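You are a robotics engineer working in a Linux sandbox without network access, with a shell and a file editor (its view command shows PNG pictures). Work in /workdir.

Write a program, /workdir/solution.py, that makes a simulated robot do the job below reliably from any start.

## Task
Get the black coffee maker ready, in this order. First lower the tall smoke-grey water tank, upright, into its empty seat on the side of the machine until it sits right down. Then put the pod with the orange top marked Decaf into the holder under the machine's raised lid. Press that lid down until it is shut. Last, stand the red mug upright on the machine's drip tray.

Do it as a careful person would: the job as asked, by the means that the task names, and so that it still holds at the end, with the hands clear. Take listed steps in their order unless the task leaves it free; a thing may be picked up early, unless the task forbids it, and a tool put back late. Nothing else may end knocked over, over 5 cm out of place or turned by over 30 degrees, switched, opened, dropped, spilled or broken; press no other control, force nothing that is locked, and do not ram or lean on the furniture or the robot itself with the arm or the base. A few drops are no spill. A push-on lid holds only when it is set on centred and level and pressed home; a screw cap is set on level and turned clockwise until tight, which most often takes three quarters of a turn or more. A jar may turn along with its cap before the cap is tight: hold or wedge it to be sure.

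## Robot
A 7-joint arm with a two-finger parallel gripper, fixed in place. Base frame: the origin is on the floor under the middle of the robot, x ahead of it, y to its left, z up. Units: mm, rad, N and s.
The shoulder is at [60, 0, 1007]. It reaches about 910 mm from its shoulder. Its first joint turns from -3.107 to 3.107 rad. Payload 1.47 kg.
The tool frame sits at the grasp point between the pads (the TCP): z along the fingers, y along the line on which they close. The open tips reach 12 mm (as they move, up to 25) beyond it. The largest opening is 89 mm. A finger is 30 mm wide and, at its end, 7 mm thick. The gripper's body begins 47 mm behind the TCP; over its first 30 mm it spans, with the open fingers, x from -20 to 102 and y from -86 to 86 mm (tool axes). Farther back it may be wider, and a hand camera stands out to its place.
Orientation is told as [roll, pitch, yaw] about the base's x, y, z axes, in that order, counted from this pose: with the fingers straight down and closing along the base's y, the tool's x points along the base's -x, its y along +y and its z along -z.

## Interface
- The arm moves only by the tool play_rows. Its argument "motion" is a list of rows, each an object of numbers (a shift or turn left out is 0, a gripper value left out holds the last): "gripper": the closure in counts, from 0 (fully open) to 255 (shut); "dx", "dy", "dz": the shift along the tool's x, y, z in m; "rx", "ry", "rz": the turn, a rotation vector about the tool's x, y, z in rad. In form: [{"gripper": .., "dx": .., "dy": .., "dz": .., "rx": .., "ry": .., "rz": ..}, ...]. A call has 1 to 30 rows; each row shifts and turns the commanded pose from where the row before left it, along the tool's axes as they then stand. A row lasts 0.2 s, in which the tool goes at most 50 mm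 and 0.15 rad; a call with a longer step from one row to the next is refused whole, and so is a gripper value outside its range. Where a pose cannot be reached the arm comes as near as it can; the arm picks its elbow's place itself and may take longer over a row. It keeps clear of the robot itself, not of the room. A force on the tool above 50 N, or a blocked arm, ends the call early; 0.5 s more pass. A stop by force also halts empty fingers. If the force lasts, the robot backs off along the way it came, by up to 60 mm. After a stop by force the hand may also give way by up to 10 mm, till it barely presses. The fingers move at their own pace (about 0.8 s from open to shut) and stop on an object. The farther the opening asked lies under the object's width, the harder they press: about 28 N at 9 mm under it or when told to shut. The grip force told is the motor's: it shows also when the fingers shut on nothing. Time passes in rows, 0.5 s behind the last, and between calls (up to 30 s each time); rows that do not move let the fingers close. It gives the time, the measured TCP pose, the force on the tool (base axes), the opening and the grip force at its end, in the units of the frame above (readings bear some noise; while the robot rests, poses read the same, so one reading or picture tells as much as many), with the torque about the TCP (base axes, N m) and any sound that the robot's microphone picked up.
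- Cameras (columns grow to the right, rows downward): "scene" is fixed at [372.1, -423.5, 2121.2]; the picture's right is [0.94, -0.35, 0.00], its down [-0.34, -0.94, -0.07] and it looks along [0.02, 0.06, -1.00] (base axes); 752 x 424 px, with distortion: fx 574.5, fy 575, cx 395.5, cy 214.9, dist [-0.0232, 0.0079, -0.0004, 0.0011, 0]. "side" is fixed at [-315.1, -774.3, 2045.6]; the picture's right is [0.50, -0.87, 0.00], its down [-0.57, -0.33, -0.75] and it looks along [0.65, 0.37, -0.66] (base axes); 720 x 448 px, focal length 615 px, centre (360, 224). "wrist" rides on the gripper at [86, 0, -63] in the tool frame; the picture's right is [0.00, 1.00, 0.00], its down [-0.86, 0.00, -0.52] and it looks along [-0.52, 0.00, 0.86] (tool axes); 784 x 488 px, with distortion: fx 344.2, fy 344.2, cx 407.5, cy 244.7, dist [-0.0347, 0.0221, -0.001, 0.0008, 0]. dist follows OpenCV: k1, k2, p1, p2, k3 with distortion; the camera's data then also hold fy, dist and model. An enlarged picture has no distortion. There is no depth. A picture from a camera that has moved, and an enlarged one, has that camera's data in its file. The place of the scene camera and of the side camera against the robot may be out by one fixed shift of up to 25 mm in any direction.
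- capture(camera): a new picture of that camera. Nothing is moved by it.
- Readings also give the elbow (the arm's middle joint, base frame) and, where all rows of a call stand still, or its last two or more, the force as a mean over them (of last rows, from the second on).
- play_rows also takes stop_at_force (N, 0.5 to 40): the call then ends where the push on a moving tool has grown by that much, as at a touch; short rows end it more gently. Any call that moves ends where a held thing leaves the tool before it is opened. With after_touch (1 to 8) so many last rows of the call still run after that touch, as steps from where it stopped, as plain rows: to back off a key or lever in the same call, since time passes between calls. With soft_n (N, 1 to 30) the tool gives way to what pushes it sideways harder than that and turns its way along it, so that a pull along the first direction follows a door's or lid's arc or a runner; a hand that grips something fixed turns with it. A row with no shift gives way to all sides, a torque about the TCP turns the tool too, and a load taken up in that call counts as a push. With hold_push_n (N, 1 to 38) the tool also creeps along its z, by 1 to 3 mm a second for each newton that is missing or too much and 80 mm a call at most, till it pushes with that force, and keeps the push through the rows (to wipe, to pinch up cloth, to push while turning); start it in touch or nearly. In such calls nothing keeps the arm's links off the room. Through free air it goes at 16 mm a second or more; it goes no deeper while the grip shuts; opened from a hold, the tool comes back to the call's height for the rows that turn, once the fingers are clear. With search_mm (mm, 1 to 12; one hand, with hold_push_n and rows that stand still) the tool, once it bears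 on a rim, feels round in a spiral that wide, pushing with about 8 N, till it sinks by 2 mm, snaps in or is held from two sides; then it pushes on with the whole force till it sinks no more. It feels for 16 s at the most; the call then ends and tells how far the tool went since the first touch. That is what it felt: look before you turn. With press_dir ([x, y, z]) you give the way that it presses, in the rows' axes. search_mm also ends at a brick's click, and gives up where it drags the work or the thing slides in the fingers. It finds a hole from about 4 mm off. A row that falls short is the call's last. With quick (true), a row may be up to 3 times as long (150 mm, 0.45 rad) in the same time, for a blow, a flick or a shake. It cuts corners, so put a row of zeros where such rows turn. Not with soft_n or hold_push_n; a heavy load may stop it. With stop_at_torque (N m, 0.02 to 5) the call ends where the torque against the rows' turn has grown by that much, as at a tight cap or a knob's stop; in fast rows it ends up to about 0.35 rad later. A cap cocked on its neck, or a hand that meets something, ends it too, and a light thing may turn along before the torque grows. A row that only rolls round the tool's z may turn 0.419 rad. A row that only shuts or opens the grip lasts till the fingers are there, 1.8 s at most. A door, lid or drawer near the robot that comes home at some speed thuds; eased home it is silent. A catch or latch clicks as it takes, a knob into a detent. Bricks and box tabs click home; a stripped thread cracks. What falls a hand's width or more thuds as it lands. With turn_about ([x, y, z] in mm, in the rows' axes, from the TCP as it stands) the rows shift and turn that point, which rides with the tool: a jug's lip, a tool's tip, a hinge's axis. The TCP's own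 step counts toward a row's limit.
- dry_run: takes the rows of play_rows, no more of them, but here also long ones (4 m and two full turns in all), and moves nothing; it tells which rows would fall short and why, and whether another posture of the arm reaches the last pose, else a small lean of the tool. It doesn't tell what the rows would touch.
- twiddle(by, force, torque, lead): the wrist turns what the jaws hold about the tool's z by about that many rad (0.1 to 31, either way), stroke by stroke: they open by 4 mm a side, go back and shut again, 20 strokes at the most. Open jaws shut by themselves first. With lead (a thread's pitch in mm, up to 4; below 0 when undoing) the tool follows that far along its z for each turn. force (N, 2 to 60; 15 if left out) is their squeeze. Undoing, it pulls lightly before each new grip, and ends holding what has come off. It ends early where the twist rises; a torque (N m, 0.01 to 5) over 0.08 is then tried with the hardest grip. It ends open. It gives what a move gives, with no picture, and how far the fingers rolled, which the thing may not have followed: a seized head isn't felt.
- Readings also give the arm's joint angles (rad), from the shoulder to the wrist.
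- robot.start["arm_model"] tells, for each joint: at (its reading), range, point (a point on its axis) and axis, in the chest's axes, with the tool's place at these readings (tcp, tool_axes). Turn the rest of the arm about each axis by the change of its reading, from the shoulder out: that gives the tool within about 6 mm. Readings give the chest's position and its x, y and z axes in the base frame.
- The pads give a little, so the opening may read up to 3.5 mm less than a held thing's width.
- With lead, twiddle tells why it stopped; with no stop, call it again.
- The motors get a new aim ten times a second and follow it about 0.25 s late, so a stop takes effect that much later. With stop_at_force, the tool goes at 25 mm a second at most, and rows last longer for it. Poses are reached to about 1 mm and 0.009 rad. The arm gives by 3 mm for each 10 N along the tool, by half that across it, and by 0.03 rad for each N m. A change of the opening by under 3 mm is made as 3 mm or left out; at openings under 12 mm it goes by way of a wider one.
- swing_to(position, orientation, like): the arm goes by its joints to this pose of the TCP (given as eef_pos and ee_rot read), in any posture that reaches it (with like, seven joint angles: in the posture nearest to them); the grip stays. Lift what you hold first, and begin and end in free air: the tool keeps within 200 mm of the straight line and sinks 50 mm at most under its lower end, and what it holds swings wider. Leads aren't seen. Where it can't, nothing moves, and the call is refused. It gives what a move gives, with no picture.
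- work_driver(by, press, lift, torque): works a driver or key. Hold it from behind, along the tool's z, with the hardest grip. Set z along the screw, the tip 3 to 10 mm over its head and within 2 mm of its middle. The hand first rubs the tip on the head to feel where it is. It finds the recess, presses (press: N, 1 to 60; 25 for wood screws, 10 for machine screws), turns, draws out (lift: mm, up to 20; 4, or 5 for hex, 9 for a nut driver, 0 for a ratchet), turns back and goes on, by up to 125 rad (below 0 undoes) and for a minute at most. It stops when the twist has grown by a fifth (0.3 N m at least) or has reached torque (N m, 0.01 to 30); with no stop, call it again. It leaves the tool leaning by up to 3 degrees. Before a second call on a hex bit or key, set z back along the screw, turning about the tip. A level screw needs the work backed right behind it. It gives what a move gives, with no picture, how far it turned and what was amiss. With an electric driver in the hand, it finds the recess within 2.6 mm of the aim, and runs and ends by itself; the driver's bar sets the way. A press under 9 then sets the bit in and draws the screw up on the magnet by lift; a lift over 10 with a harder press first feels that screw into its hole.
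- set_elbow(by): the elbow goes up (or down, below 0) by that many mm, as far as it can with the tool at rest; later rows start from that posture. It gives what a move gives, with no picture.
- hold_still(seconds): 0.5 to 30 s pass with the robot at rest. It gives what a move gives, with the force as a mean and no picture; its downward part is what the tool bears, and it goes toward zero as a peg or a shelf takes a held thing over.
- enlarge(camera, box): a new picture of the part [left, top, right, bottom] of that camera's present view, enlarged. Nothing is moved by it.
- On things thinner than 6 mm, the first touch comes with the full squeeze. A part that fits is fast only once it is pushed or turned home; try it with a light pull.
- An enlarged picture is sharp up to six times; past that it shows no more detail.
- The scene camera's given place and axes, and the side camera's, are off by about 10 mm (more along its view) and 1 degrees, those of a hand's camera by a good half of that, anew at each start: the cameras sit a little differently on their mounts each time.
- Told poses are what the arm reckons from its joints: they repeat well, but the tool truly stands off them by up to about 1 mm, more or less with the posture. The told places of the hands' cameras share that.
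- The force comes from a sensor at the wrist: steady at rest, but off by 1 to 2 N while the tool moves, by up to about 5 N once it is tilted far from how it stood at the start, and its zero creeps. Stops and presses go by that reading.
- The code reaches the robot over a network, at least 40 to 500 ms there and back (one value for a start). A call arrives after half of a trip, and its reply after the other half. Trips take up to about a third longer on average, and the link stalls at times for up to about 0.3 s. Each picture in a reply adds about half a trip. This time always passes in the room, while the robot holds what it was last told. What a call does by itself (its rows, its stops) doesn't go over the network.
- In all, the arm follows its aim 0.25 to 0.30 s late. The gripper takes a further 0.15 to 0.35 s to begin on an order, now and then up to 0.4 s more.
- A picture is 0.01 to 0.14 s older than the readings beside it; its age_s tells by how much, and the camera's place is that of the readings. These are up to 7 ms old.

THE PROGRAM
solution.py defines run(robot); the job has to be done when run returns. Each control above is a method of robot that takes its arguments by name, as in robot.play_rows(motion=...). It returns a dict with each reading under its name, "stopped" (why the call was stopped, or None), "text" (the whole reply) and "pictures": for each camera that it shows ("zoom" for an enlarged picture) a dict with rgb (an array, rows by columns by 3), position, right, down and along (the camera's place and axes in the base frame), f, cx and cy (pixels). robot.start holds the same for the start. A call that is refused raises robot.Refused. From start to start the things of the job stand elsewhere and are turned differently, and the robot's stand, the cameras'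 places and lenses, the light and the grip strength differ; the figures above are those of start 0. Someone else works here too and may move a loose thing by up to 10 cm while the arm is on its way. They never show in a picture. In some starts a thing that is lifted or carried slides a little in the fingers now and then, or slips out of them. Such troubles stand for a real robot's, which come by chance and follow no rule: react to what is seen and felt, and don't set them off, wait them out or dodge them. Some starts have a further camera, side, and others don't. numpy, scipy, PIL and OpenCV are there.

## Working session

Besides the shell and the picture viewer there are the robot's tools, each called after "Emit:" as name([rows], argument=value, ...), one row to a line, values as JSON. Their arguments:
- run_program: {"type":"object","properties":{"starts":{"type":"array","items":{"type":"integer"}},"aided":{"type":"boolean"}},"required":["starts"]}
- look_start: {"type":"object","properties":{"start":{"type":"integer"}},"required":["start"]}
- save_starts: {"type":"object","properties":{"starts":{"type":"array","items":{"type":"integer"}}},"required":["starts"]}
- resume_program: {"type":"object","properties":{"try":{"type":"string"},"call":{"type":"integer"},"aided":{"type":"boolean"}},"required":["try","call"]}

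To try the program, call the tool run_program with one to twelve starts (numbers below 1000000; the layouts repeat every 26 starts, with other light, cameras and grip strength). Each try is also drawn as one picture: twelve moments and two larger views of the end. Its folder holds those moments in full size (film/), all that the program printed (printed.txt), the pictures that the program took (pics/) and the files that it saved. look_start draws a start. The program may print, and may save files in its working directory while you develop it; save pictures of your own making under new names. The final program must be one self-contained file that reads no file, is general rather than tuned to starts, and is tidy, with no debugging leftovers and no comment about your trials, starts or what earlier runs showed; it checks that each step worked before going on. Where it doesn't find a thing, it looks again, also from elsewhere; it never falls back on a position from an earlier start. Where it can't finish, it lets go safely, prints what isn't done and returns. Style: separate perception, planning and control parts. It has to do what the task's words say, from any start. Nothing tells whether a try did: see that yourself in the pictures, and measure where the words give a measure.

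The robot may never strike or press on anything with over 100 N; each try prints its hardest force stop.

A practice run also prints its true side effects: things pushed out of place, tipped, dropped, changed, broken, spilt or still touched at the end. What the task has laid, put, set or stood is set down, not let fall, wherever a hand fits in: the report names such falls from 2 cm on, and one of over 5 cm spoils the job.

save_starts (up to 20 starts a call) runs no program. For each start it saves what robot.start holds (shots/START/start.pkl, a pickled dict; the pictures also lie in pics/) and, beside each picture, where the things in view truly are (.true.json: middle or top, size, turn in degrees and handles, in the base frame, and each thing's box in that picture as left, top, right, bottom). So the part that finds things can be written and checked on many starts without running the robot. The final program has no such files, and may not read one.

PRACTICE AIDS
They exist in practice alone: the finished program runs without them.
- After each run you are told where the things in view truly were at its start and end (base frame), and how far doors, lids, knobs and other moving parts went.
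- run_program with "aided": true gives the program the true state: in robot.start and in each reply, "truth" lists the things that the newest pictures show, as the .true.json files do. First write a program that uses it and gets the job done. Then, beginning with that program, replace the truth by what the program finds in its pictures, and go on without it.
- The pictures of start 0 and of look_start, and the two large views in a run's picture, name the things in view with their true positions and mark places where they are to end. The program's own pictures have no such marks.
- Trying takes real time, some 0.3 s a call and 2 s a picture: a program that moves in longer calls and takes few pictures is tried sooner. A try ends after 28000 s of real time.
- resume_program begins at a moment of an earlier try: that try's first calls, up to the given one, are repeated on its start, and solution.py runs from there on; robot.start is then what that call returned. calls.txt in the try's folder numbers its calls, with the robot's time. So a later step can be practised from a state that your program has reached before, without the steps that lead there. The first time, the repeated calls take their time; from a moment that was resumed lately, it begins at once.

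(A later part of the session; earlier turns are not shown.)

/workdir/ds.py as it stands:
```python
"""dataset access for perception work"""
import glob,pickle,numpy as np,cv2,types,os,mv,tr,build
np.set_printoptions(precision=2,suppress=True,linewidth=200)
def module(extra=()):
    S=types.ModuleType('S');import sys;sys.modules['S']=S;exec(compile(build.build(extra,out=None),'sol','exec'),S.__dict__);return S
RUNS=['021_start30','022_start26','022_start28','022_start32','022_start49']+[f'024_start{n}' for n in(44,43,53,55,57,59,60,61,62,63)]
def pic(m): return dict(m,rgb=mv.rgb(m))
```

```bash
cd /workdir && wc -l src/*.py && cat r7.py && cat r6.py && cat r5.py
```

```text
  159 src/a_head.py
  193 src/b_shapes.py
  603 src/c_percept.py
  678 src/d_plan.py
   95 src/e_control.py
  327 src/f_job.py
 2055 total
import ds,mv,numpy as np,replay,sys,glob,os
np.set_printoptions(precision=0,suppress=True,linewidth=200)
S=ds.module()
F={'035_start121':[49],'035_start123':[32],'035_start125':[32],'035_start127':[51,52],'035_start129':[30,31,41],'035_start131':[30,31],'036_start135':[47],'036_start137':[32],'036_start139':[32],'035_start128':[32],'036_start134':[30]}
T={'036_start141':[36,38,39,40,42],'032_start117':[24,26,27],'033_start117':[1,2,3,4,5,7,13],'029_start65':[1,2,3,4,5]}
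for d,idx in (F,T)[int(sys.argv[1])].items():
    M,h,w,s=replay.setup(S,d);h.m=M[0];s.machine_roughly()
    for i in idx:
        m=M[i];h.m=m;h.base=m['base'];w.poses=dict(m['W']);w.lid=m['lid']
        if m['cam']=='wrist': s.cameras['wrist'].base=m['base'];s.cameras['wrist'].error=m['err'];v=s.wrist()
        else: v=s.above()
        p=s.find(S.POD,[v])
        if p is None or S.tilt_of(p)<45: print(d[4:],i,'-');continue
        _,sh,c=S.fit_thing(S.POD,p,[v],s.blinds(S.POD),(0,2,0),(1,0,1))
        pts=S.apply(p,np.r_[S.ring(11,6,10),S.ring(11,16,10),S.ring(11,26,10)])[None]
        print(d[4:],i,m['cam'],S.apply(p,(0,0,22)),f'share {sh:.2f} n {c} white {v.evidence("white",pts).mean():.2f} orange {v.evidence("orange",pts).mean():.2f}')
import ds,mv,numpy as np,replay,sys,glob,os
np.set_printoptions(precision=0,suppress=True,linewidth=200)
S=ds.module();n=bad=0
for d in sorted(glob.glob('runs/03[56]*'))[int(sys.argv[1])::2]:
    if '141' in d: continue
    M,h,w,s=replay.setup(S,os.path.basename(d));h.m=M[0];s.machine_roughly()
    for i,m in enumerate(M):
        if m['tag'] not in('look_at','update_from_above') or i<6 or 'pod' not in m['W'] or m['W']['pod'][2,3]<1100: continue
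        h.m=m;h.base=m['base'];w.poses=dict(m['W']);w.lid=m['lid']
        if m['cam']=='wrist': s.cameras['wrist'].base=m['base'];s.cameras['wrist'].error=m['err'];v=s.wrist()
        else: v=s.above()
        p=s.find(S.POD,[v]);n+=1
        if p is not None and p[2,3]<1100: bad+=1;print(d[5:],i,m['cam'],S.apply(p,(0,0,22)),round(S.tilt_of(p)))
print('pictures',n,'false',bad)
import ds,mv,numpy as np,replay,sys,time
np.set_printoptions(precision=1,suppress=True,linewidth=200)
S=ds.module()
M,h,w,s=replay.setup(S,'036_start141')
h.m=M[0];s.machine_roughly()
for i in range(36,44):
    m=M[i];h.m=m;h.base=m['base'];w.poses=dict(m['W']);w.lid=m['lid'];t=time.time()
    if m['cam']=='wrist': s.cameras['wrist'].base=m['base'];s.cameras['wrist'].error=m['err'];v=s.wrist()
    else: v=s.above()
    p=s.find(S.POD,[v])
    print(i,m['cam'],None if p is None else (S.apply(p,(0,0,22)),round(S.heading_of(p[:,2])),round(S.tilt_of(p))),round(time.time()-t,1))
```

```bash
cd /workdir && cat src/a_head.py src/b_shapes.py
```

```text
"""Gets the pod coffee maker ready: tank into its seat, pod into the holder, lid shut, mug on the tray.

Lengths are in mm and angles in degrees, except for joint angles. Poses are 4 x 4 matrices. All is
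reckoned in the machine's frame: the origin is on the floor under the pod holder, x runs to the right
as one faces the machine, y to its back and z up. The frame is found anew in the pictures of each run.

Parts: geometry, shapes, perception, planning, control, and the job itself.
"""
import itertools
from collections import Counter
from dataclasses import dataclass, field, replace

import cv2
import numpy as np
from scipy.spatial.transform import Rotation


class Failed(Exception):
    """A step could not be done."""


# ======================================================================================================
# Geometry
# ======================================================================================================

def shift(x=0.0, y=0.0, z=0.0):
    pose = np.eye(4)
    pose[:3, 3] = x, y, z
    return pose


def turn(axis, degrees):
    c, s = np.cos(np.radians(degrees)), np.sin(np.radians(degrees))
    i, j = {"x": (1, 2), "y": (2, 0), "z": (0, 1)}[axis]
    pose = np.eye(4)
    pose[i, i], pose[i, j], pose[j, i], pose[j, j] = c, -s, s, c
    return pose


def stand(x, y, z, yaw=0.0):
    """The pose of an upright thing."""
    return shift(x, y, z) @ turn("z", yaw)


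def aim(heading, dip, roll=0.0):
    """The tool pointing along a heading, dipped under the level; at roll 0 its camera is on top."""
    return turn("z", heading) @ turn("y", dip + 90) @ turn("z", 180 + roll)


def twist(vector):
    """The pose for a turn (rotation vector, rad) followed by a shift."""
    pose = shift(*vector[3:])
    pose[:3, :3] = cv2.Rodrigues(np.array(vector[:3], float))[0]
    return pose


def inverse(pose):
    return np.linalg.inv(pose)


def apply(pose, points):
    return np.asarray(points, float) @ pose[:3, :3].T + pose[:3, 3]


def unit(vectors):
    return vectors / np.maximum(np.linalg.norm(vectors, axis=-1, keepdims=True), 1e-9)


def wrap(degrees, period=360.0):
    return (degrees + period / 2) % period - period / 2


def heading_of(vector):
    return float(np.degrees(np.arctan2(vector[1], vector[0])))


def yaw_of(pose):
    return heading_of(pose[:, 0])


def tilt_of(pose):
    return float(np.degrees(np.arccos(np.clip(pose[2, 2], -1, 1))))


def gap(a, b):
    """The distance and the angle between two poses."""
    cosine = (np.trace(a[:3, :3].T @ b[:3, :3]) - 1) / 2
    return np.linalg.norm(b[:3, 3] - a[:3, 3]), np.degrees(np.arccos(np.clip(cosine, -1, 1)))


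def interpolate(waypoints, step=20.0, angle=6.0):
    """Poses along straight lines through the waypoints, the first and the last included."""
    poses = [np.array(waypoints[:1])]
    for a, b in zip(waypoints, waypoints[1:]):
        distance, degrees = gap(a, b)
        count = int(np.ceil(max(distance / step, degrees / angle, 1e-6)))
        shares = np.arange(1, count + 1)[:, None] / count
        rotation = Rotation.from_matrix(a[:3, :3].T @ b[:3, :3]).as_rotvec()
        part = np.tile(np.eye(4), (count, 1, 1))
        part[:, :3, :3] = a[:3, :3] @ Rotation.from_rotvec(shares * rotation).as_matrix()
        part[:, :3, 3] = a[:3, 3] + shares * (b[:3, 3] - a[:3, 3])
        poses.append(part)
    return np.concatenate(poses)


def grid(*axes):
    return np.array(list(itertools.product(*axes)), float)


def ring(radius, z, count):
    angles = np.arange(count) * 2 * np.pi / count
    return np.c_[radius * np.cos(angles), radius * np.sin(angles), np.full(count, float(z))]


def oval(half, power, z, count):
    """Points round a level superellipse, and the outward normals there."""
    plan = ring(1, 0, count)[:, :2]
    plan /= np.linalg.norm(plan, power, axis=1, keepdims=True)
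    normals = np.sign(plan) * np.abs(plan) ** (power - 1) / half
    return np.c_[plan * half, np.full(count, float(z))], unit(np.c_[normals, np.zeros(count)])


@dataclass(frozen=True)
class Solid:
    """A box whose upright edges are rounded; fully rounded it is a cylinder."""
    name: str
    pose: np.ndarray
    half: np.ndarray
    radius: float = 0.0

    def moved(self, pose):
        return replace(self, pose=pose @ self.pose)

    def grown(self, margin):
        return replace(self, half=self.half + margin, radius=self.radius + margin)

    def distance(self, points):
        local = np.abs((points - self.pose[:3, 3]) @ self.pose[:3, :3]) - self.half
        x, y, z = local[..., 0] + self.radius, local[..., 1] + self.radius, local[..., 2]
        plan = np.hypot(np.maximum(x, 0), np.maximum(y, 0)) + np.minimum(np.maximum(x, y), 0) - self.radius
        return np.hypot(np.maximum(plan, 0), np.maximum(z, 0)) + np.minimum(np.maximum(plan, z), 0)

    def hides(self, eye, points, inset=0.0):
        """Tells for each point whether the box, shrunk by the inset, lies between it and the eye."""
        local = inverse(self.pose)
        start = apply(local, eye)
        way = apply(local, points) - start
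        way[np.abs(way) < 1e-9] = 1e-9
        half = np.maximum(self.half - inset, 0.01)
        a, b = (-half - start) / way, (half - start) / way
        enter, leave = np.minimum(a, b).max(-1), np.maximum(a, b).min(-1)
        return (enter < leave) & (enter < 1) & (leave > 0)


def box(name, x, y, z, radius=0.0):
    bounds = np.array([x, y, z], float)
    return Solid(name, shift(*bounds.mean(1)), (bounds[:, 1] - bounds[:, 0]) / 2, radius)


# ======================================================================================================
# Shapes: the machine and what stands round it, the things of the job, and the robot
# ======================================================================================================

COUNTER_Z = 915.0
COUNTER_X, COUNTER_Y = (-160.0, 765.0), (-193.0, 470.0)
TRAY_Z = 935.0
SEAT = stand(-118, 157, 935)
SEAT_LIP_Z = 950.5
HOLDER_FLOOR_Z, HOLDER_TOP_Z = 1130.0, 1155.5
LID_HINGE = shift(0, 51, 1193)
LID_RAISED, LID_WIDEST = 60.0, 75.0
SURFACES = [(COUNTER_X, (COUNTER_Y[0], 120.0), COUNTER_Z), ((-72.0, 72.0), (-62.0, 50.0), TRAY_Z)]

MACHINE = [
    box("tray", (-74, 74), (-64, 66), (COUNTER_Z, 935.5), 8.5),
    box("seat", (-159, 76), (66, 244.5), (COUNTER_Z, 935), 6),
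    box("seat", (-158.5, -155), (66, 244.5), (930, SEAT_LIP_Z), 1.5),
    box("seat", (-158.5, -78), (66, 70), (930, SEAT_LIP_Z), 1.5),
    box("body", (-80, 80), (64, 245), (935, 1210.5), 21),
    box("buttons", (-55, 55), (125, 215), (1210, 1216)),
    box("head", (-73.5, 73.5), (-54, 66), (1092, HOLDER_FLOOR_Z), 7),
    box("head", (-74.5, 74.5), (-55.5, 54), (HOLDER_FLOOR_Z, HOLDER_TOP_Z), 3),
]
LID = [
    box("lid", (-74, 74), (-106.5, 6), (-12, 11.5), 11),
    box("lid", (-75, -68), (-111, 4.5), (-35.5, -10), 2),
    box("lid", (68, 75), (-111, 4.5), (-35.5, -10), 2),
    box("lid", (-75, 75), (-111, -103), (-35.5, -10), 2),
    box("lid", (-48, 48), (-127.5, -104), (-9, 3), 5),
]
KITCHEN = [
    box("counter", COUNTER_X, COUNTER_Y, (0, COUNTER_Z)),
    box("drawers", COUNTER_X, (-250, COUNTER_Y[0]), (0, 895)),
    box("stove", (765, 1500), (-270, 470), (0, 940)),
    box("desk", (-1500, -160), (30, 470), (0, 800)),
    box("candle", (-700, -470), (30, 200), (800, 950)),
    box("bottles", (-1500, -270), (160, 470), (800, 1130)),
    box("cabinet", (-220, 1500), (172, 470), (1322, 2300)),
    box("cabinet", (-1500, -215), (172, 470), (1198, 2300)),
    box("knob", (165, 225), (135, 175), (1420, 1480)),
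    box("radio", (30, 415), (210, 470), (1235, 1322)),
    box("carton", (165, 300), (78, 245), (COUNTER_Z, 1100)),
    box("carton", (112, 180), (78, 245), (1080, 1160)),
    box("clip", (375, 445), (20, 130), (COUNTER_Z, 940)),
    box("dish", (505, 610), (10, 200), (COUNTER_Z, 1010)),
    box("crockery", (75, 765), (200, 470), (COUNTER_Z, 1160)),
]
ROBOT_STAND = [
    box("column", (-3, 123), (-63, 63), (740, 1060), 63),
    box("platform", (-165, 170), (-135, 220), (0, 745)),
    box("mast", (-142, -68), (133, 207), (740, 1500), 37),
    box("mast", (-190, 70), (70, 290), (1480, 1620)),
]


def lid_pose(angle):
    return LID_HINGE @ turn("x", -angle)


def lid_solids(angle):
    return [part.moved(lid_pose(angle)) for part in LID]


@dataclass(frozen=True, eq=False)
class Thing:
    """A loose thing. Its origin is the middle of its foot; skin holds points on its outside, and home is
    where it is to end, give or take the leeway. It may slide only so far in the fingers. A frail one is held
    with a light squeeze."""
    name: str
    height: float
    solids: list
    skin: np.ndarray
    home: np.ndarray
    leeway: tuple
    most_slide: float
    frail: bool = False

    def is_home(self, pose):
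        top = (0, 0, self.height)
        return bool((np.abs(apply(pose, top) - apply(self.home, top)) < self.leeway).all() and tilt_of(pose) < 15)

    def at(self, pose):
        return [part.moved(pose) for part in self.solids]


TANK_HALF, TANK_INSIDE, TANK_POWER = np.array([34.0, 81.6]), np.array([31.0, 74.5]), 4.6
TANK_HEIGHT, TANK_WALL = 249.5, 3.0
POD_TOP, POD_RIM, POD_FOOT, POD_HEIGHT, POD_GRIP = 23.5, 1.8, 17.0, 43.7, 45.0
POD_TAPER = np.degrees(np.arctan2(POD_TOP - POD_FOOT, POD_HEIGHT))
MUG_RADIUS, MUG_INSIDE, MUG_HEIGHT = 41.0, 37.0, 95.8
HANDLE_REACH, HANDLE_Z, HANDLE_RADIUS = 77.0, (14.0, 82.0), 5.5

TANK = Thing("tank", TANK_HEIGHT, [box("tank", (-34, 34), (-81.5, 81.5), (0, TANK_HEIGHT), 22)],
             np.concatenate([oval(TANK_HALF, TANK_POWER, z, 40)[0] for z in np.linspace(0, TANK_HEIGHT, 9)]),
             SEAT, (8, 10, 6), 9)
POD = Thing("pod", POD_HEIGHT, [box("pod", (-POD_TOP, POD_TOP), (-POD_TOP, POD_TOP), (0, POD_HEIGHT), POD_TOP)],
            np.r_[ring(POD_FOOT, 0, 8), ring(POD_TOP, POD_HEIGHT, 12)],
            stand(0, 0, HOLDER_FLOOR_Z), (11, 11, 8), 6, frail=True)
MUG = Thing("mug", MUG_HEIGHT,
            [box("mug", (-MUG_RADIUS, MUG_RADIUS), (-MUG_RADIUS, MUG_RADIUS), (0, MUG_HEIGHT), MUG_RADIUS),
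             box("handle", (MUG_RADIUS, HANDLE_REACH), (-HANDLE_RADIUS, HANDLE_RADIUS), HANDLE_Z)],
            np.r_[ring(MUG_RADIUS, 0, 16), ring(MUG_RADIUS, MUG_HEIGHT, 16),
                  grid((60, HANDLE_REACH), (-HANDLE_RADIUS, HANDLE_RADIUS), HANDLE_Z)],
            stand(0, 0, TRAY_Z), (17, 17, 8), 10)
THINGS = (TANK, POD, MUG)


def lying(x, y, z, heading):
    """The pose of a pod on its side at a spot, its top towards a heading and its y axis upward."""
    return (stand(x, y, z + (POD_TOP + POD_FOOT) / 2 - 0.3, heading + 90) @ turn("x", 90 - POD_TAPER)
            @ shift(z=-POD_HEIGHT / 2))


def is_lying(thing, pose):
    return thing is POD and tilt_of(pose) > 45


def level_under(point):
    """The height of the surface straight under a point."""
    levels = [z for z in (HOLDER_TOP_Z, TRAY_Z) if z < point[2]
              and any(solid.distance(np.r_[point[:2], z - 2]) < 0 for solid in MACHINE)]
    return max(levels, default=COUNTER_Z)


def resting(thing, pose):
    """The pose at rest, right under this one, that is most like it."""
    middle = apply(pose, (0, 0, thing.height / 2))
    if is_lying(thing, pose):
        return lying(*middle[:2], level_under(middle), heading_of(pose[:, 2]))
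    return stand(*pose[:2, 3], level_under(middle), yaw_of(pose))


def rests_away_from_home(thing, pose):
    distance, degrees = gap(pose, resting(thing, pose))
    return distance < 8 and degrees < (30 if is_lying(thing, pose) else 10) and not thing.is_home(pose)


FULL_OPENING = 89.0
PAD_HALF_WIDTH = 16.0
CAMERA_MOUNT = shift(86, 0, -63) @ turn("y", -31.2)


def link_angle(opening):
    return np.arccos((opening / 2 - 9) / 55)


def tip_reach(opening):
    """How far the fingertips stand out beyond the tool's origin."""
    return 12 + 55 * (np.sin(link_angle(opening)) - np.sin(link_angle(FULL_OPENING)))


def finger_solids(opening):
    """Each finger's pad, its blade and the thicker part behind, in the tool's frame."""
    y, tip = opening / 2, tip_reach(opening)
    parts = [box("pad", (-15.6, 15.6), (y, y + 2), (tip - 38, tip), 1),
             box("blade", (-15.2, 15.2), (y + 1.5, y + 7.9), (tip - 40, tip - 0.6), 1),
             box("root", (-17, 17), (y + 2, y + 35), (tip - 70, tip - 14))]
    return parts + [part.moved(turn("z", 180)) for part in parts]


def balls(points, radius):
    return np.c_[points, np.full(len(points), float(radius))]


def finger_balls(opening):
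    """The two fingers as balls (x, y, z, radius) in the tool's frame."""
    y, tip = opening / 2, tip_reach(opening)
    finger = balls(np.r_[grid((-PAD_HALF_WIDTH, 0, PAD_HALF_WIDTH), (y, y + 7), (tip, tip - 13, tip - 26, tip - 40)),
                         grid((-9, 9), (y + 13,), (tip - 8, tip - 30))], 0)
    return np.r_[finger, finger * (1, -1, 1, 1)]


def palm_balls(opening):
    """The rest of the hand: finger links, body, plug and camera."""
    y, tip = opening / 2, tip_reach(opening)
    knuckle = link_angle(opening) - np.radians(26)
    links = balls(np.r_[grid((-8, 8), (y + 11,), (tip - 46,)),
                        [(0, y + 26, tip - 61), (0, 35 + 46 * np.cos(knuckle), -91 + 46 * np.sin(knuckle))]], 9)
    rim = np.array([(1, 0), (1, 0.45), (0.85, 0.85), (0, 1), (-0.85, 0.85), (-1, 0.45), (-1, 0)])
    body = np.concatenate([np.c_[rim * (x, wide), np.full(len(rim), z)] for x, wide, z in
                           [(21, 46, -47), (25, 53, -65), (29, 53, -90), (33, 52, -115), (38, 48, -145)]])
    plug = grid((-57,), (16,), (-82, -102, -122))
    camera = np.array([(x, 13, z) for x, z in [(96, -66), (104, -77), (111, -88), (89, -101), (76, -80), (86, -73)]])
    half = np.r_[links, balls(np.r_[body, plug, camera], 0)]
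    middle = balls([(0, 0, -47), (45, 0, -117), (60, 0, -107), (75, 0, -98)], 0) + (0, 0, 0, 1) * np.c_[[0, 7, 7, 7]]
    return np.r_[half, half[half[:, 1] > 0] * (1, -1, 1, 1), middle]


def hand_balls(opening):
    return np.r_[finger_balls(opening), palm_balls(opening)]
```

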